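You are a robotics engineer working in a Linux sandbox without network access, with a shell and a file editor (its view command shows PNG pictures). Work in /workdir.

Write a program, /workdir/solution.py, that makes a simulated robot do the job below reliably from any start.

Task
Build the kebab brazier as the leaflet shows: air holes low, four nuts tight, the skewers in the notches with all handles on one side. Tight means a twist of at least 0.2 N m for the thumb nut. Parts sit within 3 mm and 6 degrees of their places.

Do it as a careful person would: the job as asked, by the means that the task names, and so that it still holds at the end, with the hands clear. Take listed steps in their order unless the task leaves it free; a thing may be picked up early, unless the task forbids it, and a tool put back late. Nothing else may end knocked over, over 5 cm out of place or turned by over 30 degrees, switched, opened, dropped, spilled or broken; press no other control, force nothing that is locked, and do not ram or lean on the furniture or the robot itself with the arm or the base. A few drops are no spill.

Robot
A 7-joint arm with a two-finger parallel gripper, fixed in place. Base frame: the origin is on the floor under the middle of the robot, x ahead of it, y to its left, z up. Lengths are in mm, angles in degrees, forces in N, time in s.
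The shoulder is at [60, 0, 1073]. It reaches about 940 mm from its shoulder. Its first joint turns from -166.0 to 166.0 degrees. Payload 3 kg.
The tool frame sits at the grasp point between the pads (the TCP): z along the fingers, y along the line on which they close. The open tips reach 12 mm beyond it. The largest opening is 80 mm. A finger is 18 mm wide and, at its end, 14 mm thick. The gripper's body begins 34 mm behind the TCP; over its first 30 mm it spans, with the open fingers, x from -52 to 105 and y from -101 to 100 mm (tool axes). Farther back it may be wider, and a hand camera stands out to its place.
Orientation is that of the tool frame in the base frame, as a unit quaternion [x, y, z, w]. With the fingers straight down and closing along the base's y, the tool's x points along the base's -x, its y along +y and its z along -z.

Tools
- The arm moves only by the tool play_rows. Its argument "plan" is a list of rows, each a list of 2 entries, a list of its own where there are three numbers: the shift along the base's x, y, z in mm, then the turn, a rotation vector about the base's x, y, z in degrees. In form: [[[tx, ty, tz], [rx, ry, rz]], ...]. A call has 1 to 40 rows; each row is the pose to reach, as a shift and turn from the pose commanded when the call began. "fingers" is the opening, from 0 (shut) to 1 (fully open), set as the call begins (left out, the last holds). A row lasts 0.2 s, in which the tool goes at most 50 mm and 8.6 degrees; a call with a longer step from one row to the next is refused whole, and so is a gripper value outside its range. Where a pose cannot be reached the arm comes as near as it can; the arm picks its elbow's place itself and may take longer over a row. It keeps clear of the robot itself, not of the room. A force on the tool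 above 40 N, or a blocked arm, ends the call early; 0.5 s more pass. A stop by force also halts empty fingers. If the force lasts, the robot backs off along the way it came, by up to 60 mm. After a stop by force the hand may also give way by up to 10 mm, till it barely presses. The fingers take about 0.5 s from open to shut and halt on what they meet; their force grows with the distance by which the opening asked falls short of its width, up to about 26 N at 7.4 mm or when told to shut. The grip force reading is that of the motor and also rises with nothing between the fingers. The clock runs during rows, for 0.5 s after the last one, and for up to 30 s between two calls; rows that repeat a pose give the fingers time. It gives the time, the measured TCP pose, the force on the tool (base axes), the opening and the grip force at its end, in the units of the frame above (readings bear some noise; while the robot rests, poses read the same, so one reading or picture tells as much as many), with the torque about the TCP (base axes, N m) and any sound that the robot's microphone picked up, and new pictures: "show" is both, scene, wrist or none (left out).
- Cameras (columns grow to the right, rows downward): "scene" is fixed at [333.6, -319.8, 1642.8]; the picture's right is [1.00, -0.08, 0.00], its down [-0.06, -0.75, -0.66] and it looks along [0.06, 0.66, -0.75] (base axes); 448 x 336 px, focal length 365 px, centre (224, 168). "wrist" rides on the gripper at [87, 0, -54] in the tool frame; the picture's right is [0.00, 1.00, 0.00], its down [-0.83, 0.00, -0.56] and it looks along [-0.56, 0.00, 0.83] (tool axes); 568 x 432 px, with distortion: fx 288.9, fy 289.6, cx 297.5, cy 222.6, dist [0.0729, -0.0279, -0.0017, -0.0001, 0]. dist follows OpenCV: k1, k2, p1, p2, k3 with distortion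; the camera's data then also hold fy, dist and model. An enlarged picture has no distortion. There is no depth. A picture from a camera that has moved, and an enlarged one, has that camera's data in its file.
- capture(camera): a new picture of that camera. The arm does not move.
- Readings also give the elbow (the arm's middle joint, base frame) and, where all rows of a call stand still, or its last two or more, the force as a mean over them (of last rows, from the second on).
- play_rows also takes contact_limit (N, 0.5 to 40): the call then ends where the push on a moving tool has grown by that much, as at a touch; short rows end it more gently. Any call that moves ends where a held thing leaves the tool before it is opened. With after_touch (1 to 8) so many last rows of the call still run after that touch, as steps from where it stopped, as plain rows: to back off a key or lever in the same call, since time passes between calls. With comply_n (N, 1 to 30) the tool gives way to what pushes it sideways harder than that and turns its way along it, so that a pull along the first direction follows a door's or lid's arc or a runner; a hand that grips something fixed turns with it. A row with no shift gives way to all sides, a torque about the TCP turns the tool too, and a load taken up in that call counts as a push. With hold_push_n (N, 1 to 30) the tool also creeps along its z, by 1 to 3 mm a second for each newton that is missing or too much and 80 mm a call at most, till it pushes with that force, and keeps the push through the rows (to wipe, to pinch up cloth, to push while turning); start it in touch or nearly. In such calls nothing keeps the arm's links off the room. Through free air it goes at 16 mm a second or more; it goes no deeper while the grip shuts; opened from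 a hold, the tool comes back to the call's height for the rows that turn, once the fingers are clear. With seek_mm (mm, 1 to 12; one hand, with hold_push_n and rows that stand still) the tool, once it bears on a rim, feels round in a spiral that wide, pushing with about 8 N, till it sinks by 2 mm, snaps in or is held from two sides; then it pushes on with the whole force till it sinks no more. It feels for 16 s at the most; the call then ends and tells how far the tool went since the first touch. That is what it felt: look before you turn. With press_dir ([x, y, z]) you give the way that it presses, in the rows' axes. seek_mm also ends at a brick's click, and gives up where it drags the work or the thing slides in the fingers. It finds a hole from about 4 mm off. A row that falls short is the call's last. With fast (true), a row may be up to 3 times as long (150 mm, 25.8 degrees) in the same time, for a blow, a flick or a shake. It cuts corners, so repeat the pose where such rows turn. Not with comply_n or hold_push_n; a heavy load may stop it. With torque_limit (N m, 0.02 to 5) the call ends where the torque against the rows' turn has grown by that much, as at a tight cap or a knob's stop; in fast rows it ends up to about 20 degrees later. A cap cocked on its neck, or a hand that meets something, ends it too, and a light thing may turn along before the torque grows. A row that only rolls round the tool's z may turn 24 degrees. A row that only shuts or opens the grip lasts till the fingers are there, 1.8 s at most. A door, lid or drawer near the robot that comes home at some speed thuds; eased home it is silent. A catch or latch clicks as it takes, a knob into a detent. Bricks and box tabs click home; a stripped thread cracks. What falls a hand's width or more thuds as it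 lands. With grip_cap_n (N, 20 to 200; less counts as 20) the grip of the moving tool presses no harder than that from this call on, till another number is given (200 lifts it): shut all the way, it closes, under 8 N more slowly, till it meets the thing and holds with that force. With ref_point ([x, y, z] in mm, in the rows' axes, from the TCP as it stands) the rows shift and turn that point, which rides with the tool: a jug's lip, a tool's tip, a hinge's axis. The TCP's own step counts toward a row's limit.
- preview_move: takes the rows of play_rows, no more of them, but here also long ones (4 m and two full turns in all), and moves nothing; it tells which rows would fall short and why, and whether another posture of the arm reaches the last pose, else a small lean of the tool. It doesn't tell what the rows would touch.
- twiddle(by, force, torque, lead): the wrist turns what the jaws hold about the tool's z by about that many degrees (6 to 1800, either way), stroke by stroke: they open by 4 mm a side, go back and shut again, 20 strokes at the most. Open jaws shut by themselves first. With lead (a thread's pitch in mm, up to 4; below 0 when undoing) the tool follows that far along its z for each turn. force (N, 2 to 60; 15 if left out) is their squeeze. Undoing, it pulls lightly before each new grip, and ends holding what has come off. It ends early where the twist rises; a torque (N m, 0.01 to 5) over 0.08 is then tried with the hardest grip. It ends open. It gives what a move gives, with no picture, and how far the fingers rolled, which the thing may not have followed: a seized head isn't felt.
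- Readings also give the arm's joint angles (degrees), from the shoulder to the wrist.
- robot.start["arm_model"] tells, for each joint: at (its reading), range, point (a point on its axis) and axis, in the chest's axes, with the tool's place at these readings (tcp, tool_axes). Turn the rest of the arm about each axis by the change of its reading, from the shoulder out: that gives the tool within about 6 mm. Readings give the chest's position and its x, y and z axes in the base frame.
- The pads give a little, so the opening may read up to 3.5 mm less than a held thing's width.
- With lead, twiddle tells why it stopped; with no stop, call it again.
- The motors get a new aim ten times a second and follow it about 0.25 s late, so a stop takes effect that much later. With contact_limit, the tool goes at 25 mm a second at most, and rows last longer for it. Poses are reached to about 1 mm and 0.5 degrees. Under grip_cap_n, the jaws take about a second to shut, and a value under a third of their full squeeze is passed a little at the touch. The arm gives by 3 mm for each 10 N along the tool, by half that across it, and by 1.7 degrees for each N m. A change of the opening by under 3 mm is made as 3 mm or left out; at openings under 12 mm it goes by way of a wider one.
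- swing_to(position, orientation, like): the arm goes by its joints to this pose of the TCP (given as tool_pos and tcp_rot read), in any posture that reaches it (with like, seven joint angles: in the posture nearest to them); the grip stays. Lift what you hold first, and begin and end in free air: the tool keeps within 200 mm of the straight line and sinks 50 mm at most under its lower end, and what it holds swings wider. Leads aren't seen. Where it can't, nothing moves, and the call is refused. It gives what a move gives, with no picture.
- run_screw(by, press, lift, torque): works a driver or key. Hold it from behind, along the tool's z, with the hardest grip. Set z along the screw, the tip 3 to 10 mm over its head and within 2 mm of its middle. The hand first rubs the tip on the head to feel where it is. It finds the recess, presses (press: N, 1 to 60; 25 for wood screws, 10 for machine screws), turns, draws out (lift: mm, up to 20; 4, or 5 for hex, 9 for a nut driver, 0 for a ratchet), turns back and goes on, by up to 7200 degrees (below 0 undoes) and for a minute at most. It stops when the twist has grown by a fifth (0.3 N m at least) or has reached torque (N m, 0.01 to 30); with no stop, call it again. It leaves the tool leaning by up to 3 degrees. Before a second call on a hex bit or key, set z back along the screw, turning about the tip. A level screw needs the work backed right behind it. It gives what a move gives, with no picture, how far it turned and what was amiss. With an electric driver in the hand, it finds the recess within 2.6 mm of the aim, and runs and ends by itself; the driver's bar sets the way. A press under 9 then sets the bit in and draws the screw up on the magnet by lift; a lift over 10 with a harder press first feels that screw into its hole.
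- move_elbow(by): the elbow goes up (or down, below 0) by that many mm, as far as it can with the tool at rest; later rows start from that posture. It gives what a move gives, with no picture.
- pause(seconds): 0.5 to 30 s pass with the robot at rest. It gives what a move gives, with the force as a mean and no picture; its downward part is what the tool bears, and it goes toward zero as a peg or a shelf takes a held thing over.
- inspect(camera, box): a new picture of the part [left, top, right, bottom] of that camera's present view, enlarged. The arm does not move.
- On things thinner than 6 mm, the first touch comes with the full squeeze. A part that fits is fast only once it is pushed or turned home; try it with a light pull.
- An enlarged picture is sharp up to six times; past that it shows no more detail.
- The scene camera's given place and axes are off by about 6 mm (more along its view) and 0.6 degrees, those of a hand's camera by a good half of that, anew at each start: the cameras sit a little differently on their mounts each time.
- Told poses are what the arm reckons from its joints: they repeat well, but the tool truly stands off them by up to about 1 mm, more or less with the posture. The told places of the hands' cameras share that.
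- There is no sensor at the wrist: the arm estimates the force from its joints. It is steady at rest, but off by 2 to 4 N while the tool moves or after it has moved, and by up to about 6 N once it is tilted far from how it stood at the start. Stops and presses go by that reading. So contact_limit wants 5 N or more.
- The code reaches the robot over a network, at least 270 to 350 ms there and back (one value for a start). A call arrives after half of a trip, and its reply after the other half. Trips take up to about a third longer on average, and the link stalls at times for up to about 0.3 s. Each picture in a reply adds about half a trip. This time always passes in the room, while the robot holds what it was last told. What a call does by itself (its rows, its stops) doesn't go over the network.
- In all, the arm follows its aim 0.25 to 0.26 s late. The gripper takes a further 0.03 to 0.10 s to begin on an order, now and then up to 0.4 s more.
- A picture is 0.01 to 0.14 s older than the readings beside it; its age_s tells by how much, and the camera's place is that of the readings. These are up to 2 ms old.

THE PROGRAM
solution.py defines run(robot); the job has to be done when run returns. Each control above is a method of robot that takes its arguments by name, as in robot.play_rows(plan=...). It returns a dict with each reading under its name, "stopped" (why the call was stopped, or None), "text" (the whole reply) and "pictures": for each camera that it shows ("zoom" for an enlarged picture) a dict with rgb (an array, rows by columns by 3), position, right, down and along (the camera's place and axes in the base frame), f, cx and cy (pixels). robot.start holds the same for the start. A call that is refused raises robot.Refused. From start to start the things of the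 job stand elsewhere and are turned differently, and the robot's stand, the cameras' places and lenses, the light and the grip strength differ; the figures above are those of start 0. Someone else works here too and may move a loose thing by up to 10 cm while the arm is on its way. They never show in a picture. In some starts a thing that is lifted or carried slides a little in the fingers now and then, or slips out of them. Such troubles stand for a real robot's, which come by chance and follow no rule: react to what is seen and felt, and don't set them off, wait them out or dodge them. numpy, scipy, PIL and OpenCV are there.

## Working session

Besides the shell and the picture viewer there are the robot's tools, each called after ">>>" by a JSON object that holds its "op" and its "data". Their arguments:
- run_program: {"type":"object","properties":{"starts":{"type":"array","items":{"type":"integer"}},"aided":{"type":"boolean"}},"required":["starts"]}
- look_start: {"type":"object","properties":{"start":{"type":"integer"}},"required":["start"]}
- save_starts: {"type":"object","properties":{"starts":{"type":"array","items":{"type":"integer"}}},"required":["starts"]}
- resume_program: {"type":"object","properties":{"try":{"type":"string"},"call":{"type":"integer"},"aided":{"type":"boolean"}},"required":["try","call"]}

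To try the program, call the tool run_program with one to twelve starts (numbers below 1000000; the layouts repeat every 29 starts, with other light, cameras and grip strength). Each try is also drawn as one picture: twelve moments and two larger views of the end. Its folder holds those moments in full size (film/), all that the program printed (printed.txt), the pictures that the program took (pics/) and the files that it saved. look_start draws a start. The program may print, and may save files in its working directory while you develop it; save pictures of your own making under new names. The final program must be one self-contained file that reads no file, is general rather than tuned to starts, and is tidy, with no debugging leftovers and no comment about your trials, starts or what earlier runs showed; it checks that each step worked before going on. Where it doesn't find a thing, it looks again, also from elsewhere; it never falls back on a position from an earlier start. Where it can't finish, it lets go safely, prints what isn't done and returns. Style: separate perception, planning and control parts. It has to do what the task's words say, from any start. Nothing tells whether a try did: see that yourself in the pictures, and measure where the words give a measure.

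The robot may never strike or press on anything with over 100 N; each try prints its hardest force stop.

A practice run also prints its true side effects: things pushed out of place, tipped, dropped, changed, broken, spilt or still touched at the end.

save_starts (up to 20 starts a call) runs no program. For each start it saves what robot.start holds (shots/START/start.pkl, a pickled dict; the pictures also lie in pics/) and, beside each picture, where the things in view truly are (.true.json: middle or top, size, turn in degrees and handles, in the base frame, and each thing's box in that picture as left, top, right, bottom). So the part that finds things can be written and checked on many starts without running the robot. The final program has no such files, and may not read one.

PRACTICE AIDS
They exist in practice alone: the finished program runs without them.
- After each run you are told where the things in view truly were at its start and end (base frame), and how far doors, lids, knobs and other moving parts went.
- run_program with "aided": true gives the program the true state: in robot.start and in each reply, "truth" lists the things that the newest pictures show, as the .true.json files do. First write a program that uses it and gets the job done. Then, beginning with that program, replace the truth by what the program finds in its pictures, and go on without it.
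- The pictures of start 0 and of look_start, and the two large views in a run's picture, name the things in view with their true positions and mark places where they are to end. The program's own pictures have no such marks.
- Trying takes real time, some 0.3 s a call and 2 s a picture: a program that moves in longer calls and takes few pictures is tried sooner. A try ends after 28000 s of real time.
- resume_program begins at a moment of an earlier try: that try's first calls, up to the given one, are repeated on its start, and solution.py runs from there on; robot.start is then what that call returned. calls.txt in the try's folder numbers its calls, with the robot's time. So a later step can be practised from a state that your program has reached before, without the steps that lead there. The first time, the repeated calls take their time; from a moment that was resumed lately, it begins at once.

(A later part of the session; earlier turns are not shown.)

```bash
cd /workdir; cat src/45_scene.py src/47_tracking.py src/50_kinematics.py src/55_grips.py
```

```text
# ----------------------------------------------------------------------------
# Perception: what stands where on the table
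# ----------------------------------------------------------------------------

STOCK = {BASE: 1, GRATE: 1, RAIL: 2, RACK: 1, REST: 1, POST: 4, NUT: 4, LEAFLET: 1, SKEWER: 5}
TABLE_HEIGHTS = (640.0, 860.0)


def nearest_views(views, point, count=5):
    showing = [view for view in views if sample(view.clear(), view.project(point)).item() > 0.5]
    return sorted(showing, key=lambda view: np.linalg.norm(view.position - point))[:count]


def likeness(views, colour, points):
    """How much some points look like a colour, as a mean over the pictures that show them."""
    shown, alike = np.sum([(sample(view.clear(), view.project(points)).sum(),
                            sample(view.cue(colour.likeness) * view.clear(), view.project(points)).sum())
                           for view in views], axis=0)
    return alike / max(shown, 1e-6)


def break_in_edge(views, frame):
    """How much the gleaming edge along a frame's x fades at the origin, as between two plates."""
    gap, flanks = (transform(frame, box(xs, (-1, 0, 1), [0])) for xs in (spaced(-8, 8, 4), (-40, -32, -24, 24, 32, 40)))
    return likeness(views, GLEAM, flanks) - likeness(views, GLEAM, gap)


def work_centre(picture):
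    """Roughly where the job lies, from the red and brass things in the scene camera's picture."""
    rgb = picture["rgb"].reshape(-1, 3).astype(float)
    view = View(picture, balance=1 / np.median(rgb, axis=0))
    pixels = np.argwhere((view.cue(RED.likeness) > 0.5) | (view.cue(BRASS.likeness) > 0.5))[:, ::-1]
    points = view.at_height(pixels, np.mean(TABLE_HEIGHTS) + 20)
    points = points[np.abs(np.linalg.norm(points[:, :2], axis=1) - 650) < 350]
    if len(points) < 10:
        return None
    crowd = cKDTree(points).query_ball_point(points, 300)
    return np.median(points[max(crowd, key=len)], axis=0)


def find_base(views, centre):
    """The base's pose, which also tells the table's height."""
    found = []
    for height in spaced(*TABLE_HEIGHTS, 20):
        space = ColourSpace(views, (*centre[:2], height), 550, 24, cell=5.0)
        found += space.search(BASE.patches, np.eye(4), BASE.folds, least=0.5)[:1]
    for _, guess in sorted(found, key=lambda entry: -entry[0])[:3]:
        fit = fit_pose(nearest_views(views, guess[:3, 3]), BASE.features, guess, (15, 15, 20, 0, 0, 5), 20)
        if fit.support > 0.3:
            return fit.pose
    return None


class Scene:
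    """The things that have been found, and the ground: the part of the table that they span."""

    def __init__(self, base):
        self.table = base[2, 3]
        self.base = Thing(BASE, base)
        self.things = [self.base]
        self.ground = np.zeros((0, 2), np.float32)

    def supposing(self, gone=(), added=()):
        """The scene as it would be after a change."""
        scene = copy(self)
        scene.things = [thing for thing in self.things if thing not in gone] + list(added)
        return scene

    def of_kind(self, *kinds):
        return [thing for thing in self.things if thing.kind in kinds]

    def solid(self, *without):
        return Solid.union([thing.solid for thing in self.things if thing not in without])

    def loose(self, *kinds):
        return [thing for thing in self.of_kind(*kinds) if thing.carrier is not self.base]

    def riders(self, carrier):
        return [thing for thing in self.things if thing.carrier is carrier]

    def move(self, thing, frame):
        for rider in self.riders(thing):
            rider.pose = frame @ inverse(thing.pose) @ rider.pose
        thing.pose = frame

    def missing(self):
        return [kind for kind, count in STOCK.items() if len(self.of_kind(kind)) < count]

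    def review(self, views, place):
        """Check the loose things round a place, and seek those that are gone."""
        for thing in self.loose(POST, GRATE, RAIL, NUT, SKEWER):
            if np.linalg.norm((thing.centre - place)[:2]) < 130:
                self.things.remove(thing)
        self.take_stock(views)

    def take_stock(self, views):
        """Find the things that are still missing."""
        space = ColourSpace(views, self.base.pose[:3, 3], 750)
        for kind in self.missing():
            for thing in self.discover(kind, space, STOCK[kind] - len(self.of_kind(kind))):
                if kind is RACK:
                    self.things += [Thing(plate, thing.pose @ place, thing) for plate, place in RACK_LOAD]
        feet = np.vstack([thing.skin for thing in self.things])
        self.ground = cv2.convexHull(np.float32(np.vstack([self.ground, feet[feet[:, 2] < self.table + 12, :2]])))[:, 0]

    def discover(self, kind, space, count):
        guesses = [guess for stance in kind.stances for guess in space.search(kind.patches, stance, kind.folds)]
        found = []
        for _, guess in sorted(guesses, key=lambda entry: -entry[0]):
            if len(found) < count and not self.is_taken(kind, guess):
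                fit = self.examine(kind, guess, space.views)
                if fit.support > 0.4 and not self.is_taken(kind, fit.pose):
                    found.append(Thing(kind, fit.pose))
                    self.things.append(found[-1])
        return found

    def is_taken(self, kind, frame):
        """Whether a known thing stands where this one is thought to show its colour."""
        patch = kind.patches[0]
        points = transform(frame, patch.solid.skin(10.0))
        alike = [thing for thing in self.things if thing.kind.patches[0].colour is patch.colour]
        taken = self.solid().grown(1) + Solid.union(thing.solid.grown((2, 2, 30)) for thing in alike)
        return taken.contains(points).mean() > 0.3

    def laid(self, frame, stance):
        """A stance on the table, at a pose's place and heading."""
        return level_pose(*frame[:2, 3], self.table, yaw_of(frame)) @ shift(*-stance[:2, 3]) @ stance

    def examine(self, kind, guess, views):
        """The best fit of a thing near a rough guess."""
        middle = pose(kind.patches[0].solid.frames[:, :3, 3].mean(0))
        views = nearest_views(views, transform(guess, middle[:3, 3]))
        others = self.solid()

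        def fit(features, start, spread, search):
            return fit_pose(views, features, start, spread, search, middle, others)

        if kind is SKEWER:
            guess = fit(kind.features[:1], guess, (8, 5, 8, 0, 8, 8), 7).pose
            ways = [guess @ middle @ turn(z=way) @ inverse(middle) for way in (0, 180)]
            resting = [fit(kind.features, self.laid(way @ middle, stance @ middle) @ inverse(middle), (4, 3, 0, 0, 0, 3), 6)
                       for way in ways for stance in kind.stances[:2]]
            free = [fit(kind.features, way @ middle @ turn(y=dip) @ inverse(middle), (3, 2, 3, 0, 6, 3), 6)
                    for way in ways for dip in (-5, 0, 5)]
            fits = resting + [each._replace(count=0.9 * each.count) for each in free
                              if lowest(kind.solid.at(each.pose)) > self.table - 5]
        elif kind is RACK:
            edges, faces = ([piece for plate, place in RACK_LOAD for piece in placed(place, plate.features[index].shape)]
                            for index in (0, 1))
            features = [Feature(edges, STEEL), Feature(faces + kind.features[0].shape, WOOD)]
            rough = max((fit(features, guess @ shift(along), (10, 3, 0, 0, 0, 2), 6) for along in (-16, -8, 0, 8, 16)),
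                        key=lambda each: each.count).pose
            guess = max(kind.twins(rough), key=lambda twin: break_in_edge(views, twin @ shift(0, -SLOT_PITCH, 65)))
            fits = [fit(features, guess, (3, 3, 0, 0, 0, 1), 3)]
        elif kind is NUT:
            fits = [fit(kind.features, guess @ shift(3 * x, 3 * y), (5, 5, 0, 0, 0, 0), 4) for x, y in CORNERS]
        elif kind is POST:
            fits = [fit(kind.features, guess @ turn(z=yaw), (5, 5, 0, 0, 0, 20), 5) for yaw in (0, 30, 60)]
        else:
            search = 15 if kind is LEAFLET else 7
            fits = [fit(kind.features, guess, (search, search, 0, 0, 0, 4), search)]
        return max(fits, key=lambda each: each.count)
# ----------------------------------------------------------------------------
# Perception: following a known thing from close by
# ----------------------------------------------------------------------------

def track_standing(scene, thing, views, search, held=NOTHING):
    """The fit of a thing that should still be about where it was."""
    kind = thing.kind
    features = kind.features[:1] if kind in PLATES else kind.features
    loose = 1.5 * (kind is SKEWER)
    turning = {POST: 8.0, NUT: 0.0}.get(kind, 1.5)
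    return fit_pose(views, features, thing.pose, (search, search, loose, loose, loose, turning), search,
                    inverse(thing.pose) @ pose(thing.centre), scene.solid(thing) + held)


def track_held(thing, view, tool):
    """The fit of a thing between the pads, where it may have slid and swung."""
    features = thing.kind.features[1:] if thing.kind in PLATES else thing.kind.features
    pivot = inverse(thing.pose) @ tool
    starts = [tool @ turn(y=swing) @ inverse(pivot) for swing in (0, -4, 4)]
    fits = [fit_pose([view], features, start, (1.5, 0.7, 2.5, 0.7, 3, 0.7), 3, pivot) for start in starts]
    return max(fits, key=lambda fit: fit.count * (1.1 if fit is fits[0] else 1))


def track_seated(scene, thing, view):
    """The fit of a thing that has just been let go of."""
    features = thing.kind.features[:1] if thing.kind in PLATES else thing.kind.features
    turning = {POST: 5.0, NUT: 0.0}.get(thing.kind, 1.5)
    return fit_pose([view], features, thing.pose, (2, 2, 2, 1, 1.5, turning), 4, pose(thing.kind.middle),
                    scene.solid(thing).grown(-1))
# ----------------------------------------------------------------------------
# Planning: the arm's kinematics
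# ----------------------------------------------------------------------------

class Kinematics:
    """Forward and inverse kinematics, with the elbow kept up unless the wrist needs it aside."""

    STRETCH_MARGIN = 4.0
    JOINT_MARGIN = np.array([10.0, 8.0, 10.0, 6.0, 10.0, 8.0, 8.0])
    SWIVELS = (0, 30, -30, 60, -60)

    def __init__(self, start):
        model = start["arm_model"]
        chest = pose(start["chest position"], np.array(start["chest axes"], float).T)
        self.rest = np.array(model["at"], float)
        self.limits = np.array(model["range"], float)
        self.points = transform(chest, model["point"])
        self.axes = unit(np.array(model["axis"], float) @ chest[:3, :3].T)
        self.tool = chest @ pose(model["tcp"], Rotation.from_matrix(np.array(model["tool_axes"]).T).as_matrix())
        self.shoulder = self.points[1]
        self.span = np.linalg.norm(self.points[3] - self.points[1]) + np.linalg.norm(self.points[5] - self.points[3])
        wrist = transform(inverse(self.tool), self.points[5])
        self.wrist_back, self.wrist_aside = -wrist[2], np.hypot(wrist[0], wrist[1])

    def chain(self, joints):
        """The tool's pose and each joint's point and axis."""
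        frame, points, axes = np.eye(4), [], []
        for point, axis, change in zip(self.points, self.axes, joints - self.rest):
            points.append(frame[:3, :3] @ point + frame[:3, 3])
            axes.append(frame[:3, :3] @ axis)
            link = turn(*(axis * change))
            link[:3, 3] = point - link[:3, :3] @ point
            frame = frame @ link
        return frame @ self.tool, np.array(points), np.array(axes)

    def forward(self, joints):
        return self.chain(joints)[0]

    def slack(self, tool):
        """How many mm of the arm's length are to spare at a pose."""
        shoulder = transform(inverse(tool), self.shoulder)
        aside = np.hypot(shoulder[0], shoulder[1]) - self.wrist_aside
        return self.span - self.STRETCH_MARGIN - np.hypot(aside, shoulder[2] + self.wrist_back)

    def azimuth(self, point):
        return bearing(point - self.shoulder)

    def radius(self, point):
        return float(np.linalg.norm((point - self.shoulder)[:2]))

    def leeway(self, joints):
        """How many degrees each joint may still turn."""
        return np.minimum(joints - self.limits[:, 0], self.limits[:, 1] - joints)

    def solve(self, tool):
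        """Joint angles for a pose, or None if it is out of reach or too near a joint's end."""
        if self.slack(tool) < 0:
            return None
        azimuth = self.azimuth(transform(tool, (0, 0, -self.wrist_back)))
        plain = np.array([azimuth, 25.0, 0.0, 105.0, 0.0, 55.0, azimuth - bearing(np.cross(UP, tool[:3, 1])) + 180])
        for swivel in self.SWIVELS:
            joints = self.converge(tool, plain, swivel)
            if joints is None or np.all(self.leeway(joints) > self.JOINT_MARGIN):
                return joints
            plain = plain if swivel else joints
        return None

    def converge(self, tool, joints, swivel):
        for _ in range(40):
            frame, points, axes = self.chain(joints)
            error = np.r_[tool[:3, 3] - frame[:3, 3], 5 * rotation_between(frame, tool), swivel - joints[2]]
            if np.linalg.norm(error) < 0.3:
                middle = self.limits[6].mean()
                return np.r_[joints[:6], middle + wrap(joints[6] - middle)]
            jacobian = np.vstack([np.radians(np.cross(axes, frame[:3, 3] - points)).T, 5 * axes.T, np.eye(7)[2]])
            step = np.linalg.solve(jacobian.T @ jacobian + 0.002 * np.eye(7), jacobian.T @ error)
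            joints = joints + step * min(1.0, 25 / np.abs(step).max())
        return None
# ----------------------------------------------------------------------------
# Planning: the leaflet's steps, and the ways to take each thing
# ----------------------------------------------------------------------------

POST_TOP = FLOOR + WALL
SKEWER_OFFSET = 23.5
SEATS = {POST: [shift(ROD_X * x, ROD_Y * y, FLOOR) for x, y in CORNERS],
         LONG_PLATE: [shift(0, y, FLOOR) for y in both(ROD_Y)],
         SHORT_PLATE: [level_pose(x, 0, FLOOR, 90) for x in both(ROD_X)],
         GRATE: [shift(0, 0, FLOOR)],
         RAIL: [shift(0, y, POST_TOP) for y in both(ROD_Y)],
         NUT: [shift(ROD_X * x, ROD_Y * y, POST_TOP + 6) for x, y in CORNERS],
         SKEWER: [level_pose(NOTCH_PITCH * notch, -SKEWER_OFFSET, POST_TOP + 9, 90) for notch in range(-2, 3)]}
STEPS = list(SEATS)

Grip = namedtuple("Grip", "tool width cost exact")
PITCHES = (0, 6, -6, 13, -13, 21, -21, 32, 45)
FINE_PITCHES = (*PITCHES, 17, -17, 26, -26, 38)


def grips(width, spots, pitches=PITCHES, rolls=(0,), yaws=(0,), exact=True):
    """Grips in a thing's own frame: at each spot (x, height of the fingertips, cost) with each lean of the tool.

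    Only an exact grip serves to put the thing in its seat; the others serve to set it aside.
    """
    found = []
    for (x, tips, cost), pitch, roll, yaw in product(spots, pitches, rolls, yaws):
        tool = downward((x, 0, 0), yaw, pitch, roll)
        rise = tips - transform(tool, box(both(9), [0], [12]))[:, 2].min()
        found.append(Grip(shift(z=rise) @ tool, width, cost + abs(pitch) / 5 + abs(roll) / 2, exact))
    return found


GRIPS = {POST: grips(22, [(0, 42, 0), (0, 45, 4)], FINE_PITCHES)
         + grips(22, [(0, 48, 12)], FINE_PITCHES, exact=False)
         + grips(31, [(0, 42, 14), (0, 46, 18)], FINE_PITCHES, yaws=(22, -22, 45), exact=False),
         LONG_PLATE: grips(3, [(27, 42, 0), (0, 42, 2), (-27, 42, 4)], PITCHES[:7]),
         SHORT_PLATE: grips(3, [(0, 44, 0)], PITCHES[:7]),
         GRATE: grips(8, [(0, 35, 0)]),
         RAIL: grips(6, [(0, 8, 0)]),
         NUT: grips(26, [(0, 14, 0)], [0]) + grips(26, [(0, 14, 0)], FINE_PITCHES[1:], exact=False),
         SKEWER: grips(16, [(-70, -7, 0), (-90, -7, 5), (-108, -7, 10)], PITCHES, (0, 10, -10, 20, -20), (0, 180))
         + grips(5, [(5, -6, 10), (-35, -5, 13), (45, -6, 13), (5, -4.5, 14), (45, -3.2, 20)], PITCHES, (0,), (0, 180))}
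TOW_GRIPS = grips(3, [(0, 26, 0)], [0]) + grips(3, [(0, 38, 2), (30, 38, 8)], PITCHES[:5])
```

```bash
cd /workdir; cat src/60_planner.py src/70_arm.py
```

```text
# ----------------------------------------------------------------------------
# Planning: which thing to take, how, and by what way
# ----------------------------------------------------------------------------

Hold = namedtuple("Hold", "frame tool opening cost")
Plan = namedtuple("Plan", "thing grip pick place carrier cost")


class Obstacles:
    """The table and the things on it."""

    HORIZON = 15.0

    def __init__(self, scene, *without):
        self.clouds = [np.ascontiguousarray(thing.skin.T) for thing in scene.things if thing not in without]
        self.lows = np.array([cloud.min(1) for cloud in self.clouds]) - self.HORIZON
        self.highs = np.array([cloud.max(1) for cloud in self.clouds]) + self.HORIZON
        self.table = scene.table

    def gap(self, solid, with_table=True):
        corners = np.vstack(solid.corners())
        low, high = corners.min(0), corners.max(0)
        gaps = [self.HORIZON, low[2] - self.table if with_table else np.inf]
        for index in np.flatnonzero(np.all((self.lows < high) & (self.highs > low), axis=1)):
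            cloud = self.clouds[index]
            near = np.all((cloud > low[:, None] - self.HORIZON) & (cloud < high[:, None] + self.HORIZON), axis=0)
            gaps.append(solid.gap(cloud[:, near]))
        return min(gaps)


class Planner:
    CRUISE = 135.0
    HANDLING = 6.0
    AWKWARD = 20.0
    TOW_LIMIT = 40.0
    PICK_SLACKS = (20.0, 15.0, 10.0)
    RELEASE_SLACKS = (13.0, 9.0)

    def __init__(self, kinematics, scene):
        self.kinematics = kinematics
        self.scene = scene

    def aloft(self, tool, load=NOTHING, height=CRUISE):
        """The pose straight over another in which hand and load clear all that stands on the table."""
        solid = (HAND_BODY + finger_solid(40) + load).at(tool)
        return shift(z=self.scene.table + height - lowest(solid)) @ tool

    def strain(self, tool):
        """How near a pose takes the arm to its limits; None if beyond them."""
        joints = self.kinematics.solve(tool)
        if joints is None:
            return None
        return (3 * ramp(self.kinematics.leeway(joints), 3 * Kinematics.JOINT_MARGIN, 0).sum() + abs(joints[2]) / 15
                + 5 * ramp(self.kinematics.slack(tool), 15, 0))

    def try_hold(self, kind, frame, grip, obstacles, slacks):
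        """The hand on a thing that lies at a pose, if it gets there from above."""
        tool = frame @ grip.tool
        above = self.aloft(tool, kind.solid.at(inverse(grip.tool)))
        if min(self.kinematics.slack(tool), self.kinematics.slack(above)) < 0:
            return None
        way = [tool, shift(z=25) @ tool]
        body = min(obstacles.gap(HAND_BODY.at(each)) for each in way + [above])
        if body < 3:
            return None
        gaps = {slack: obstacles.gap(Solid.union(finger_solid(grip.width + slack).at(each) for each in way))
                for slack in slacks}
        slack = max(slacks, key=lambda each: min(gaps[each], each / 2) + each / 100)
        if gaps[slack] < 0.5:
            return None
        strains = [self.strain(tool), self.strain(above)]
        if None in strains:
            return None
        cost = max(strains) + 12 * ramp(body, 11, 3) ** 2 + 12 * ramp(gaps[slack], 4.5, 0.5) ** 2
        return Hold(frame, tool, grip.width + slack, cost)

    def hold(self, kind, frame, grip, obstacles, slacks, leans=(0,)):
        """The best hold on any of a thing's twins; a plate may lean a little in its slot."""
        best = None
        for lean, twin in product(leans, kind.twins(frame)):
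            if best is None or best.cost > max(abs(lean), 0.5):
                hold = self.try_hold(kind, twin @ turn(x=lean), grip, obstacles, slacks)
                if hold is not None and (best is None or hold.cost + abs(lean) < best.cost):
                    best = hold._replace(cost=hold.cost + abs(lean))
        return best

    def pick(self, thing, grip, obstacles):
        leans = (0, 2.5, -2.5, 5, -5) if thing.carrier is not None and thing.carrier.kind is RACK else (0,)
        return self.hold(thing.kind, thing.pose, grip, obstacles, self.PICK_SLACKS, leans)

    def direct(self, thing):
        """The best way to take a thing straight to a free seat, or None."""
        around, rest, best = Obstacles(self.scene), Obstacles(self.scene, thing), None
        seats = self.free_seats(thing.kind, [other for other in self.scene.loose(thing.kind) if other is not thing])
        for grip in sorted(GRIPS[thing.kind], key=lambda each: each.cost):
            if best is not None and grip.cost + 2 >= best.cost:
                break
            pick = self.pick(thing, grip, around) if grip.exact else None
            for rank, seat in enumerate(seats if pick else ()):
                cost = grip.cost + pick.cost + 5 * rank
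                if best is None or cost < best.cost:
                    place = self.hold(thing.kind, seat, grip, rest, self.RELEASE_SLACKS)
                    if place is not None and (best is None or cost + place.cost < best.cost):
                        best = Plan(thing, grip, pick, place, self.scene.base, cost + place.cost)
        return best

    def free_seats(self, kind, waiting=()):
        """The seats that are still empty, those farthest from the waiting things first."""
        seated = [thing.pose for thing in self.scene.of_kind(kind) if thing.carrier is self.scene.base]
        seats = [self.scene.base.pose @ seat for seat in SEATS[kind]]
        return sorted((seat for seat in seats if all(distance(seat, taken) > 15 for taken in seated)),
                      key=lambda seat: -min((distance(seat, thing.pose) for thing in waiting), default=0))

    def next_plan(self, kind):
        """What to put in next: an easy thing, and one near the base before the work is in its way."""
        plans = [plan for plan in map(self.direct, self.scene.loose(kind)) if plan is not None]
        return min(plans, default=None, key=lambda plan: plan.cost + 50 * self.is_covered(plan.thing)
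                   + distance(plan.thing.pose, self.scene.base.pose) / 25)

    def next_move(self, kind):
        """The next thing to do toward a step, or None if the arm can get at none of its things."""
        begun = len(self.free_seats(kind)) < len(SEATS[kind])
        return ((None if begun else self.clearing(kind) or self.towing(kind)) or self.next_plan(kind)
                or next(filter(None, map(self.aside, self.scene.loose(kind))), None) or self.towing(kind))

    def supposing(self, gone=(), added=()):
        return Planner(self.kinematics, self.scene.supposing(gone, added))

    def after(self, plan):
        return self.supposing([plan.thing], [Thing(plan.thing.kind, plan.place.frame, plan.carrier)])

    def at_step(self, kind):
        """A planner for the time when the steps before one are done."""
        earlier = STEPS[:STEPS.index(kind)]
        return self.supposing(self.scene.loose(*earlier), [Thing(each, seat, self.scene.base) for each in earlier
                                                           for seat in self.free_seats(each)])

    def outlook(self, thing):
        """What it will cost to take a thing straight to its seat, as the last of its step."""
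        others = [other for other in self.scene.loose(thing.kind) if other is not thing]
        seated = [Thing(thing.kind, seat, self.scene.base) for seat in self.free_seats(thing.kind, [thing])[:len(others)]]
        plan = self.at_step(thing.kind).supposing(others, seated).direct(thing)
        return np.inf if plan is None else plan.cost

    def prospect(self, thing):
        """The same, with a halt on the way if need be."""
        cost = self.outlook(thing)
        plan = self.aside(thing) if cost == np.inf and thing.carrier is None else None
        return cost if plan is None else plan.cost + self.HANDLING

    def clearing(self, step):
        """A way to set aside a thing that the work of a step would hem in, or None."""
        later = STEPS[STEPS.index(step) + 1:]
        for thing in self.scene.loose(*later):
            if thing.carrier is None and self.scene.base.solid.gap(thing.skin.T) < 130:
                cost = self.outlook(thing)
                now = self.aside(thing) if cost > self.AWKWARD else None
                if now is not None and now.cost + self.HANDLING < cost:
                    then = self.at_step(later[0]).aside(thing)
                    if then is None or then.cost > now.cost + 4:
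                        return now
        return None

    def berths(self, thing, stance, count=14):
        """Some free places on the table, the roomiest first."""
        cell, ground = 4.0, self.scene.ground
        origin = ground.min(0) - 10 * cell
        inside = np.zeros(((ground.max(0) - origin) / cell + 10).astype(int)[::-1], np.uint8)
        cv2.fillConvexPoly(inside, np.int32((ground - origin) / cell), 1)
        free = np.ones_like(inside)
        taken = np.int32((np.hstack(Obstacles(self.scene, thing).clouds)[:2].T - origin) / cell)
        taken = taken[np.all((taken >= 0) & (taken < inside.shape[::-1]), axis=1)]
        free[taken[:, 1], taken[:, 0]] = 0
        room = cv2.distanceTransform(free, cv2.DIST_L2, 3) * cell * inside
        spots = np.argwhere(room[::3, ::3] > 15)[:, ::-1] * 3 * cell + origin
        spots = np.c_[spots, np.full(len(spots), self.scene.table)]
        away = np.linalg.norm((spots - self.scene.base.centre)[:, :2], axis=1)
        radii = np.linalg.norm((spots - self.kinematics.shoulder)[:, :2], axis=1)
        appeal = 40 * ramp(away, 120, 240) - np.maximum(np.abs(radii - 590) - 110, 0)
        stance = shift(*-transform(stance, thing.kind.middle)[:2]) @ stance
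        footprint = spread_out(transform(stance, thing.kind.skin), 30)
        yaws = np.arange(0, 360 / min(thing.kind.folds, 4) if tilt_of(stance) < 1 else 360, 22.5)
        rooms = np.array([sample(room, (spots[:, None] + transform(turn(z=yaw), footprint) - np.r_[origin, 0])[..., :2]
                                 / cell).min(1) for yaw in yaws])
        merit = np.where(rooms > 14, np.minimum(rooms, 60) + appeal, -np.inf)
        for _ in range(count):
            way, spot = np.unravel_index(merit.argmax(), merit.shape)
            if np.isinf(merit[way, spot]):
                return
            yield level_pose(*spots[spot], yaws[way]) @ stance
            merit[np.ix_(np.abs(wrap(yaws - yaws[way])) < 50, np.linalg.norm(spots - spots[spot], axis=1) < 50)] = -np.inf

    def aside(self, thing):
        """A way to set a thing down where it can be taken from when its step comes, or None."""
        around, rest, best = Obstacles(self.scene), Obstacles(self.scene, thing), None
        picks = [(grip, self.pick(thing, grip, around)) for grip in GRIPS[thing.kind]]
        picks = sorted(((grip, pick) for grip, pick in picks if pick), key=lambda entry: entry[0].cost + entry[1].cost)
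        for berth in self.berths(thing, thing.kind.stances[0]) if picks else ():
            for grip, pick in picks[:12]:
                place = self.hold(thing.kind, berth, grip, rest, self.RELEASE_SLACKS)
                if place is not None:
                    parked = Thing(thing.kind, place.frame)
                    cost = grip.cost + pick.cost + place.cost + self.supposing([thing], [parked]).outlook(parked)
                    if cost < (np.inf if best is None else best.cost):
                        best = Plan(thing, grip, pick, place, None, cost)
                    break
            if best is not None and best.cost < picks[0][0].cost + picks[0][1].cost + 6:
                break
        return best

    def towing(self, step):
        """A way to draw the rack nearer by one of its plates, if it stands too far or in the way; or None."""
        rack = self.scene.of_kind(RACK)[0]
        plates = self.scene.riders(rack)
        wanted = [thing for thing in self.scene.loose(step)
                  if rack.solid.gap(thing.skin.T) < 100 and self.prospect(thing) > (25 if thing in plates else 60)]
        if not wanted:
            return None
        limit = self.TOW_LIMIT - distance(rack.pose, rack.home)
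        inward = -rack.pose[:3, 1] * np.sign(rack.pose[:3, 1] @ (rack.centre - self.kinematics.shoulder))
        around, rest = Obstacles(self.scene), Obstacles(self.scene, rack, *plates)
        firm = Obstacles(self.scene, rack, *plates, *self.scene.loose(GRATE, RAIL))
        picks = [(plate, grip, self.pick(plate, grip, around)) for plate, grip in product(plates, TOW_GRIPS)]
        plans = []
        for length in np.arange(10, limit + 1, 5):
            pull = pose(inward * length)
            if firm.gap(rack.solid.at(pull), with_table=False) < 3:
                break
            moved = Thing(RACK, pull @ rack.pose)
            riders = {plate: Thing(plate.kind, pull @ plate.pose, moved) for plate in plates}
            planner = self.supposing([rack, *plates], [moved, *riders.values()])
            onward = max(planner.prospect(riders.get(thing, thing)) for thing in wanted)
            onward += length / 5 + 8 * (rest.gap(rack.solid.at(pull), with_table=False) < 3)
            for plate, grip, pick in picks if onward < np.inf else ():
                place = pick and self.try_hold(plate.kind, pull @ pick.frame, grip, rest, self.RELEASE_SLACKS)
                if place:
                    lever = abs((plate.centre - rack.centre) @ rack.pose[:3, 0])
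                    plans.append(Plan(plate, grip, pick, place, rack, grip.cost + pick.cost + onward + lever / 3))
        return min(plans, default=None, key=lambda plan: plan.cost)

    def is_covered(self, thing):
        """Whether another thing lies over it."""
        over = Solid.union(thing.solid.grown(-2).at(shift(z=height)) for height in (12, 24, 36))
        return any(over.contains(other.skin).any() for other in self.scene.things
                   if other is not thing and other.kind not in (BASE, RACK, REST, LEAFLET)
                   and np.linalg.norm(other.centre - thing.centre) < 250)

    def route(self, joints, goal, load, opening):
        """The stops of a way through free air."""
        hand, obstacles = HAND_BODY + finger_solid(opening) + load, Obstacles(self.scene)
        start = self.kinematics.forward(joints)
        needed = min(10.0, obstacles.gap(hand.at(start)) - 2, obstacles.gap(hand.at(goal)) - 2)

        def is_free(stops):
            postures = [joints] + [self.kinematics.solve(stop) for stop in stops]
            if any(posture is None for posture in postures):
                return False
            return all(obstacles.gap(hand.at(self.kinematics.forward(first + share * (second - first)))) >= needed
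                       for first, second in zip(postures, postures[1:])
                       for share in spaced(0, 1, 5 / max(np.abs(second - first).max(), 5)))

        def drawn_in(tool, rise):
            inward = max(self.kinematics.radius(tool[:3, 3]) - 580, 0) * heading(self.kinematics.azimuth(tool[:3, 3]))
            return pose(rise * UP - inward) @ tool

        for stops in ([goal], [drawn_in(goal, 40), goal], [drawn_in(start, 40), goal],
                      *[[drawn_in(start, rise), drawn_in(goal, rise), goal] for rise in (40, 110, 190)]):
            if is_free(stops):
                return stops
        raise Setback("there is no free way for the arm")
# ----------------------------------------------------------------------------
# Control: the arm and the gripper
# ----------------------------------------------------------------------------

class Arm:
    """Moves to absolute poses and keeps the latest readings."""

    FULL_OPENING = 80.0
    ROW_TIME = 0.2

    def __init__(self, robot):
        self.robot = robot
        self.kinematics = Kinematics(robot.start)
        self.read(robot.start)
        self.aim = self.pose.copy()

    def read(self, reply):
        self.pose = pose(reply["tool_pos"], Rotation.from_quat(reply["tcp_rot"]).as_matrix())
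        self.joints = np.array(reply["joint angles"], float)
        self.opening = reply["opening"]
        self.stopped = reply.get("stopped")

    def order(self, control, aim, **arguments):
        try:
            self.read(control(**arguments))
        except self.robot.Refused as refusal:
            raise Setback(f"the robot refused a move: {refusal}") from refusal
        self.aim = self.pose.copy() if self.stopped or aim is None else aim.copy()

    def swing(self, tool):
        self.order(self.robot.swing_to, tool, position=tool[:3, 3].tolist(), like=self.kinematics.solve(tool).tolist(),
                   orientation=Rotation.from_matrix(tool[:3, :3]).as_quat().tolist())
        if not self.stopped:
            self.order(self.robot.pause, tool, seconds=0.5)

    def play(self, poses, opening=None, **options):
        if opening is not None:
            options["fingers"] = float(np.clip(opening / self.FULL_OPENING, 0, 1))
        plan = [[(row[:3, 3] - self.aim[:3, 3]).tolist(), rotation_between(self.aim, row).tolist()] for row in poses]
        self.order(self.robot.play_rows, poses[-1], plan=plan, **options)

    def slide(self, tool, speed=120.0, **options):
        """Go straight to a pose, easing in and out."""
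        rows = max(distance(self.aim, tool) / (speed * self.ROW_TIME), angle(self.aim, tool) / 5.0, 1.0)
        rows = min(int(np.ceil(rows)), 38)
        shares = 0.5 - 0.5 * np.cos(np.pi * np.arange(1, rows + 1) / rows)
        self.play([blend(self.aim, tool, share) for share in shares] + [tool], **options)

    def set_opening(self, width):
        self.play([self.aim] * 4, opening=width)

    def twiddle(self, **arguments):
        self.order(self.robot.twiddle, None, **arguments)


class Eye:
    """The camera on the hand."""

    def __init__(self, robot, arm):
        self.robot = robot
        self.arm = arm
        self.mount = transform(inverse(arm.pose), robot.start["pictures"]["wrist"]["position"])
        self.correction = np.eye(4)
        self.balance = np.ones(3)

    def shoot(self, part=None):
        """A picture, or an enlarged part of it, placed by the tool's own reading."""
        if part is None:
            picture = self.robot.capture(camera="wrist")["pictures"]["wrist"]
        else:
            picture = self.robot.inspect(camera="wrist", box=part)["pictures"]["zoom"]
        return Shot(dict(picture, position=transform(self.arm.pose, self.mount)), self.arm.pose, self.arm.opening)

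    def view(self, shot):
        return View(shot.picture, self.correction, self.balance, finger_solid(shot.opening).at(shot.tool))

    def look(self, part=None):
        return self.view(self.shoot(part))
```

```bash
cd /workdir; cat src/75_survey.py src/80_handler.py src/90_builder.py; cat dev/tail_log.py; cat dev/off.py
```

```text
# ----------------------------------------------------------------------------
# Control: the first look over the table
# ----------------------------------------------------------------------------

Station = namedtuple("Station", "aside radius yaw pitch")
FIRST_STATIONS = [[Station(aside, 600, 180, 17) for aside in group]
                  for group in ((20, 0, -20), (-45, 45), (70, -70), (-95, 95))]
MAIN_STATIONS = [Station(-46, 610, 180, 17), Station(-20, 480, 180, 25), Station(20, 480, 180, 25),
                 Station(44, 600, 180, 17), Station(24, 720, 335, 22), Station(-24, 720, 335, 22)]
SPARE_STATIONS = [Station(-55, 720, 300, 22), Station(-55, 460, 180, 25), Station(0, 440, 180, 28),
                  Station(55, 460, 180, 25), Station(50, 720, 300, 22), Station(0, 720, 335, 22)]


class Surveyor:
    """Looks the table over, calibrates the hand's camera and builds the scene."""

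    HEIGHT = 330.0

    def __init__(self, robot, arm, eye):
        self.robot = robot
        self.arm = arm
        self.eye = eye
        self.kinematics = arm.kinematics

    def visit(self, tools):
        shots = []
        for tool in tools:
            if self.kinematics.solve(tool) is not None:
                self.arm.swing(tool)
                shots.append(self.eye.shoot())
        return shots

    def station_poses(self, stations, centre, height):
        middle = self.kinematics.azimuth(centre)
        foot = np.r_[self.kinematics.shoulder[:2], height]
        return [downward(foot + radius * heading(middle + aside), middle + aside + yaw, pitch)
                for aside, radius, yaw, pitch in stations]

    def seek_base(self):
        centre = work_centre(self.robot.start["pictures"]["scene"])
        if centre is None:
            centre = np.r_[self.arm.pose[:2, 3], np.mean(TABLE_HEIGHTS)]
        shots = []
        for stations in FIRST_STATIONS:
            shots += self.visit(self.station_poses(stations, centre, self.kinematics.shoulder[2]))
            self.eye.balance = table_balance([shot.picture for shot in shots], centre)
            pads = pad_view(shots, self.eye.balance)
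            self.eye.correction = inverse(pads.told) @ pads.pose
            base = find_base([self.eye.view(shot) for shot in shots], centre)
            if base is not None:
                return shots, base
        raise Setback("the base is nowhere to be seen")

    def survey(self):
        if self.arm.opening < Arm.FULL_OPENING - 2:
            self.arm.set_opening(Arm.FULL_OPENING)
        shots, base = self.seek_base()
        centre = base[:3, 3]
        azimuth = self.kinematics.azimuth(centre)
        shots += self.visit(self.station_poses(MAIN_STATIONS, centre, centre[2] + self.HEIGHT))
        shots += self.visit([downward(centre + (0, 0, 255) + 20 * heading(azimuth + yaw), azimuth + yaw, 14)
                             for yaw in (345, 270, 180, 95)])
        self.eye.balance = table_balance([shot.picture for shot in shots], centre)
        views = [self.eye.view(shot) for shot in shots]
        self.eye.correction, base = calibrate(views, pad_view(shots, self.eye.balance), shots[0], base)
        scene = Scene(max(BASE.twins(base), key=lambda twin: twin[:3, 1] @ heading(azimuth)))
        scene.take_stock(views)
        if scene.missing():
            shots = self.visit(self.station_poses(SPARE_STATIONS, centre, centre[2] + self.HEIGHT))
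            scene.take_stock(views + [self.eye.view(shot) for shot in shots])
        return scene
# ----------------------------------------------------------------------------
# Control: taking things and setting them down
# ----------------------------------------------------------------------------

class Handler:
    """Carries out plans, and keeps the scene up to date as it does."""

    LAST_LOOK = 40.0
    HOVER = ROD_TOP + 9
    SEEN = 0.35
    SEATED = 4.5
    TIGHT = 0.3

    def __init__(self, arm, eye, planner):
        self.arm = arm
        self.eye = eye
        self.planner = planner
        self.scene = planner.scene
        self.held = None
        self.in_hand = np.eye(4)

    @property
    def load(self):
        return NOTHING if self.held is None else self.held.kind.solid.at(self.in_hand)

    def check_hold(self):
        if self.held is not None:
            self.held.pose = self.arm.pose @ self.in_hand
            if self.arm.opening < 1.0:
                thing, self.held = self.held, None
                raise Setback(f"the {thing.kind.name} slipped out", thing.centre)

    def slide(self, tool, speed=120.0, **options):
        self.arm.slide(tool, speed, **options)
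        self.check_hold()

    def rise(self):
        aloft = self.planner.aloft(self.arm.aim, self.load)
        if aloft[2, 3] > self.arm.aim[2, 3] + 1:
            self.slide(aloft)

    def travel(self, tool):
        for stop in self.planner.route(self.arm.joints, tool, self.load, self.arm.opening):
            self.arm.swing(stop)
            self.check_hold()
            if self.arm.stopped:
                raise Setback("the arm was stopped on its way")

    def sight(self, thing, view, search):
        """Update a thing's pose from a picture."""
        fit = track_standing(self.scene, thing, [view], search, self.load.at(self.arm.pose))
        if fit.support < self.SEEN or fit.count < 15:
            raise Setback(f"the {thing.kind.name} is not where it was", thing.centre)
        self.scene.move(thing, fit.pose)

    def grasp(self, plan):
        thing, grip = plan.thing, plan.grip
        twin = inverse(thing.pose) @ plan.pick.frame
        self.travel(self.planner.aloft(plan.pick.tool, thing.kind.solid.at(inverse(grip.tool))))
        self.sight(thing, self.eye.look(), 7)
        self.slide(shift(z=self.LAST_LOOK) @ thing.pose @ twin @ grip.tool, opening=plan.pick.opening)
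        self.sight(thing, self.eye.look(), 3)
        tool = thing.pose @ twin @ grip.tool
        self.slide(shift(z=self.LAST_LOOK - 10) @ tool)
        self.slide(tool, 40, contact_limit=8)
        if distance(self.arm.pose, tool) > 4:
            raise Setback(f"the hand did not get round the {thing.kind.name}", thing.centre)
        if self.arm.stopped:
            self.slide(shift(z=1.5) @ self.arm.aim)
        self.arm.set_opening(0)
        if not 0.6 * grip.width - 0.5 < self.arm.opening < grip.width + 2.5:
            self.arm.set_opening(plan.pick.opening)
            raise Setback(f"the fingers did not close on the {thing.kind.name}", thing.centre)
        self.in_hand = inverse(grip.tool)

    def lift(self, thing):
        self.scene.things.remove(thing)
        self.held, thing.carrier = thing, None
        self.slide(shift(z=22) @ self.arm.aim, 40)
        self.rise()

    def line_up(self, seat, carrier):
        """Look, and give the tool's pose that takes the held thing to a place on the base or the table."""
        view = self.eye.look()
        fit = track_held(self.held, view, self.arm.pose)
        if fit.support > self.SEEN:
            self.in_hand = inverse(self.arm.pose) @ fit.pose
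        if carrier is None:
            return seat @ inverse(self.in_hand)
        self.sight(carrier, view, 4)
        return carrier.pose @ seat @ inverse(self.in_hand)

    def over(self, tool):
        """The pose from which the held thing is lowered."""
        return shift(z=self.scene.table + self.HOVER - lowest(self.load.at(tool))) @ tool

    def lower(self, tool, push):
        """Go down till the held thing meets something; gives how far over the goal that was."""
        self.slide(shift(z=-2.5) @ tool, 30, contact_limit=push)
        return self.arm.pose[2, 3] - tool[2, 3]

    def deliver(self, plan):
        carrier, kind = plan.carrier, self.held.kind
        seat = plan.place.frame if carrier is None else inverse(carrier.pose) @ plan.place.frame
        self.travel(self.planner.aloft(plan.place.tool, self.load))
        tool = self.line_up(seat, carrier)
        reach = self.SEATED + (NUT_TRAVEL if kind is NUT and carrier is not None else 0)
        for offset in [(0, 0), (0, 0)] + [1.5 * heading(way)[:2] for way in (0, 180, 90, 270)]:
            self.slide(self.over(tool))
            tool = self.line_up(seat, carrier)
            tool = tool @ shift(*offset)
            self.slide(self.over(tool))
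            if self.lower(tool, 6) < reach or self.lower(tool, 10) < reach:
                break
        else:
            raise Setback(f"the {kind.name} does not go in")
        thing, self.held = self.held, None
        thing.pose, thing.carrier = seat if carrier is None else carrier.pose @ seat, carrier
        self.scene.things.append(thing)
        self.arm.set_opening(plan.place.opening)

    def tighten(self, nut, twin):
        """Screw a nut down from where it lies on its rod's thread."""
        tight = nut.pose @ twin
        height = NUT_TRAVEL
        for _ in range(7):
            self.slide(shift(z=max(height, 1.0)) @ tight, 40)
            self.arm.twiddle(by=min(1800, 360 * (max(height, 1.0) + 1.3)), lead=1, torque=self.TIGHT)
            height = self.arm.pose[2, 3] - tight[2, 3]
            tight = pose(tight[:3, 3], downward((0, 0, 0), yaw_of(self.arm.pose))[:3, :3])
            if "torque" in (self.arm.stopped or ""):
                self.arm.twiddle(by=90, lead=1, torque=1.5 * self.TIGHT)
                return
        raise Setback("a nut does not come tight")

    def inspect(self, thing):
        return track_seated(self.scene, thing, self.eye.look())

    def tow(self, plan):
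        pull = pose(plan.place.tool[:3, 3] - plan.pick.tool[:3, 3])
        start = self.arm.pose
        self.slide(pull @ self.arm.aim, 20, contact_limit=20)
        self.scene.move(plan.carrier, pose((self.arm.pose - start)[:3, 3] * (1, 1, 0)) @ plan.carrier.pose)
        self.arm.set_opening(plan.place.opening)
        self.rise()

    def carry_out(self, plan):
        self.grasp(plan)
        if plan.carrier is not None and plan.carrier.kind is RACK:
            return self.tow(plan)
        self.lift(plan.thing)
        self.deliver(plan)
        if plan.thing.kind is NUT and plan.carrier is not None:
            self.tighten(plan.thing, plan.grip.tool)
        self.rise()
        self.inspect(plan.thing)
# ----------------------------------------------------------------------------
# The job
# ----------------------------------------------------------------------------

class Builder:
    PATIENCE = 8

    def __init__(self, robot):
        self.arm = Arm(robot)
        self.eye = Eye(robot, self.arm)
        self.surveyor = Surveyor(robot, self.arm, self.eye)
        self.scene = self.surveyor.survey()
        self.planner = Planner(self.arm.kinematics, self.scene)
        self.handler = Handler(self.arm, self.eye, self.planner)

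    def recover(self, setback):
        if self.handler.held is not None:
            raise setback
        self.handler.rise()
        if setback.place is not None:
            self.scene.review(self.look_round(setback.place), setback.place)

    def look_round(self, place):
        kinematics, views = self.arm.kinematics, []
        azimuth = kinematics.azimuth(place)
        centre = np.r_[place[:2], self.scene.table] - max(kinematics.radius(place) - 720, 0) * heading(azimuth)
        for yaw in (345, 270, 180, 95):
            tool = downward(centre + (0, 0, 240) + 20 * heading(azimuth + yaw), azimuth + yaw, 14)
            if kinematics.solve(tool) is not None:
                self.handler.travel(tool)
                if self.arm.opening < Arm.FULL_OPENING - 2:
                    self.arm.set_opening(Arm.FULL_OPENING)
                views.append(self.eye.look())
        return views

    def do_step(self, kind):
        setbacks = 0
        while self.planner.free_seats(kind):
            try:
                plan = self.planner.next_move(kind)
                if plan is None:
                    setbacks = self.PATIENCE
                    raise Setback(f"no {kind.name} can be taken")
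                self.handler.carry_out(plan)
            except Setback as setback:
                setbacks += 1
                if setbacks > self.PATIENCE:
                    raise
                self.recover(setback)

    def build(self):
        for kind in STEPS:
            self.do_step(kind)


def run(robot):
    try:
        Builder(robot).build()
    except Setback as setback:
        print("Not done:", setback)
import pickle, time, traceback, sys
LOG=open('out.txt','w'); REC=dict(shots=[],events=[]); G={}
np.set_printoptions(suppress=True,precision=1,linewidth=220)
def P(*a): print('%4.0f'%G.get('clock',0),*a,file=LOG,flush=True)
NAMES={'post':'corner post','rail':'notched rail','grate':'coal grate','skewer':'short skewer','long plate':'long plate','short plate':'short plate','nut':'thumb nut'}
def terr(kind,frame):
    T=[t for t in G.get('truth') or [] if t['name']==NAMES.get(kind.name)]
    if not T: return ''
    c=transform(frame,kind.middle); t=min(T,key=lambda t:np.linalg.norm(c-t['centre']))
    return 'ERR %s yaw %.1f tilt %.0f/%s'%(c-t['centre'],wrap(yaw_of(frame)-t['yaw']-(90 if kind is SKEWER else 0),360/kind.folds),tilt_of(frame),t.get('tilt'))
def six(a,b):
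    d=inverse(a)@b; return np.r_[d[:3,3],rotation_between(np.eye(4),d)]
class Spy:
    def __init__(s,r): s.r=r; s.start=r.start; s.Refused=r.Refused; s.n=0
    def __getattr__(s,name):
        f=getattr(s.r,name)
        def call(**k):
            s.n+=1; rep=f(**k); G['clock']=rep.get('clock',G.get('clock',0)); G['n']=s.n; G['rep']=rep
            if name in('capture','inspect'): G['truth']=rep.get('truth')
            if name=='twiddle': P('  twiddle',k,'rolled',rep.get('fingers rolled'),'z %.1f'%(rep['tool_pos'][2]-740),rep['stopped'])
            elif rep.get('stopped') and 'contact_limit' not in k: P('  STOP',name,rep['stopped'],np.array(rep['tool_pos']))
            if 'thud' in rep['text'] or 'crack' in rep['text']: P('  SOUND',[l for l in rep['text'].split('\n') if 'thud' in l or 'crack' in l])
            return rep
        return call
def wrapm(cls,name,before=None,after=None):
    f=getattr(cls,name) if isinstance(cls,type) else globals()[name]
    def g(*a,**k):
        if before: before(*a,**k)
        r=f(*a,**k)
        if after: after(r,*a,**k)
        return r
    if isinstance(cls,type): setattr(cls,name,g)
    else: globals()[name]=g
def snap(sc): return [(t.kind.name,t.pose.copy(),t.carrier and t.carrier.kind.name) for t in sc.things]
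def ev(what,thing,fit,sc=None,**k): REC['events'].append(dict(what=what,shot=len(REC['shots'])-1,kind=thing.kind.name,guess=thing.pose.copy(),fit=tuple(fit),scene=sc and snap(sc),**k))
def gd(g): return '(x%d z%d y%d r%d p%d)'%(g.tool[0,3],g.tool[2,3],round(yaw_of(g.tool)),round(np.degrees(np.arcsin(g.tool[2,1]))),round(np.degrees(np.arcsin(g.tool[2,0]))))
def on_shot(r,eye,*a):
    G['eye']=eye; REC['shots'].append(dict(n=G['n'],pic={k:v for k,v in r.picture.items() if k!='rgb'},tool=r.tool,opening=r.opening,truth=G.get('truth')))
def on_plan(h,p):
    pickle.dump(dict(things=snap(h.scene),ground=h.scene.ground,table=h.scene.table,corr=h.eye.correction,bal=h.eye.balance,mount=h.eye.mount),open('state%d.pkl'%G['n'],'wb'))
    Bi=inverse(h.scene.base.pose)
    P('PLAN #%d'%G['n'],p.thing.kind.name,transform(Bi,p.thing.pose[:3,3]).round(),'->',p.carrier and p.carrier.kind.name,transform(Bi,p.place.frame[:3,3]).round(),gd(p.grip),'cost %.0f'%p.cost,'open',p.pick.opening,p.place.opening)
wrapm(Eye,'shoot',after=on_shot)
wrapm(Handler,'carry_out',before=on_plan)
wrapm(None,'track_standing',after=lambda r,sc,t,v,s,held=None:(ev('standing',t,r,sc,held=held and (held.frames,held.halves)),P('  see #%d'%G['n'],t.kind.name,'%.2f/%d'%r[1:],six(t.pose,r.pose)[[0,1,2,5]],terr(t.kind,r.pose))))
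wrapm(None,'track_held',after=lambda r,t,v,tool,*a:(ev('held',t,r),P('  held #%d'%G['n'],'%.2f/%d'%r[1:],six(tool,r.pose@inverse(t.pose)@tool),terr(t.kind,r.pose))))
wrapm(None,'track_seated',after=lambda r,sc,t,v,*a:(ev('seated',t,r,sc),P('  seated #%d'%G['n'],'%.2f/%d'%r[1:],six(t.pose,r.pose),terr(t.kind,t.pose))))
wrapm(Handler,'lower',after=lambda r,h,tool,push:P('  lower',push,'gap %.1f'%r,'F',np.array(G['rep']['wrist_force']),'o',h.arm.opening,(h.arm.stopped or '')[:30]))
wrapm(Handler,'grasp',after=lambda r,h,p:P('  grasped',h.arm.opening))
wrapm(Builder,'recover',before=lambda b,s:P('SETBACK #%d'%G['n'],s,s.place),after=lambda r,b,s:P('  missing',[k.name for k in b.scene.missing()]))
def final_report(sc,T):
    Bi=inverse(sc.base.pose); out=[]
    for kind in STEPS:
        for t in T or []:
            if t['name']==NAMES[kind.name]:
                c=transform(Bi,t['centre']); e=min((c-transform(s,kind.middle) for s in SEATS[kind]),key=np.linalg.norm); out.append('%s %.1f t%s'%(kind.name[:5],np.linalg.norm(e),t.get('tilt')))
    P('FINAL',out)
plain_run=run
def run(robot):
    t0=time.process_time()
    try: plain_run(Spy(robot))
    except Exception: P(traceback.format_exc()); raise
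    finally:
        P('END cpu %.0f'%(time.process_time()-t0))
        if 'eye' in G: REC.update(corr=G['eye'].correction,bal=G['eye'].balance)
        REC['start']={k:v for k,v in robot.start.items()}; pickle.dump(REC,open('rec.pkl','wb'))
import sys,pickle,json,time; sys.path.insert(0,'/workdir/dev')
from core import *
np.set_printoptions(suppress=True,precision=2,linewidth=220)
def load(run):
    d=pickle.load(open(f'/workdir/runs/{run}/log.pkl','rb'))
    if isinstance(d,list): return {l['name']:l for l in d},None
    return {l['name']:l for l in d['L']},d['start']
HE2=pickle.load(open('/workdir/tmp/HE2.pkl','rb'))
def show(v,sc=1,gain=150): return cv2.resize(np.clip(v.rgb[...,::-1]*gain,0,255).astype(np.uint8),None,fx=sc,fy=sc,interpolation=cv2.INTER_CUBIC).copy()
def draw(img,v,features,frame,sc=1,col=(0,255,0),others=NOTHING):
    for f in features:
        _,px,_=outline(v,f.shape,frame,others,3/sc)
        for p in (px+.5)*sc-.5: cv2.circle(img,tuple(int(round(c*16)) for c in p),6,col,-1,cv2.LINE_AA,4)
    return img
def grid(ims,cols,out='/workdir/tmp/a.png'):
    h=max(i.shape[0] for i in ims);w=max(i.shape[1] for i in ims); M=np.zeros(((len(ims)+cols-1)//cols*h,cols*w,3),np.uint8)
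    for k,i in enumerate(ims): M[k//cols*h:k//cols*h+i.shape[0],k%cols*w:k%cols*w+i.shape[1]]=i
    cv2.imwrite(out,M)
NAMES={'post':'corner post','rail':'notched rail','grate':'coal grate','skewer':'short skewer','long plate':'long plate','short plate':'short plate'}
def terr(kind,frame,truth):
    c=transform(frame,kind.middle); T=[t for t in truth if t['name']==NAMES.get(kind.name)]
    if not T: return None
    t=min(T,key=lambda t:np.linalg.norm(c-t['centre']))
    return np.r_[c-t['centre'],wrap(yaw_of(frame)-t['yaw']-(90 if kind is SKEWER else 0),360/max(kind.folds,1))]
def mkshot(l): return Shot(dict(l['pic'],position=transform(l['tool'],(87,0,-54.4))),l['tool'],l['opening'])
def survey(s):
    import os
    D,st=load(f'008_start{s}')
    names=[n for n in D if n[:2]=='sv' and 'z' not in n or n[:3]=='cal']
    shots=[mkshot(D[n]) for n in names]
    c=work_centre(st['pictures']['scene']); c[2]=750
    bal=table_balance([x.picture for x in shots[:5]],c)
    pads=pad_view(shots,bal); first=inverse(pads.told)@pads.pose
    vs=[View(x.picture,first,bal,finger_solid(x.opening).at(x.tool)) for x in shots]
    b=level_pose(*HE2[s][2][:2],740,HE2[s][2][3])
    corr,B=calibrate(vs,pads,shots[0],b)
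    return vs,corr,bal,B,st
def crop(im,v,p,r,sc=1):
    u=((v.project(p)+.5)*sc).astype(int); r=int(r*sc); im=cv2.copyMakeBorder(im,r,r,r,r,0); u=np.clip(u,0,np.array(im.shape[1::-1])-2*r); return im[u[1]:u[1]+2*r,u[0]:u[0]+2*r]
def replay(run):
    d=pickle.load(open(f'/workdir/runs/{run}/survey.pkl','rb')); shots=[Shot(*s) for s in d['shots']]; st=d['start']
    c=work_centre(st['pictures']['scene']); bal=table_balance([x.picture for x in shots[:3]],c)
    pads=pad_view(shots[:3],bal); first=inverse(pads.told)@pads.pose
    V=lambda x,bal:View(x.picture,first,bal,finger_solid(x.opening).at(x.tool))
    b=find_base([V(x,bal) for x in shots[:3]],c); shots=shots[:13]
    bal=table_balance([x.picture for x in shots],b[:3,3]); vs=[V(x,bal) for x in shots]
    corr,B=calibrate(vs,pad_view(shots,bal),shots[0],b)
    return vs,corr,bal,max(BASE.twins(B),key=lambda t:t[:2,1]@B[:2,3]),st
```

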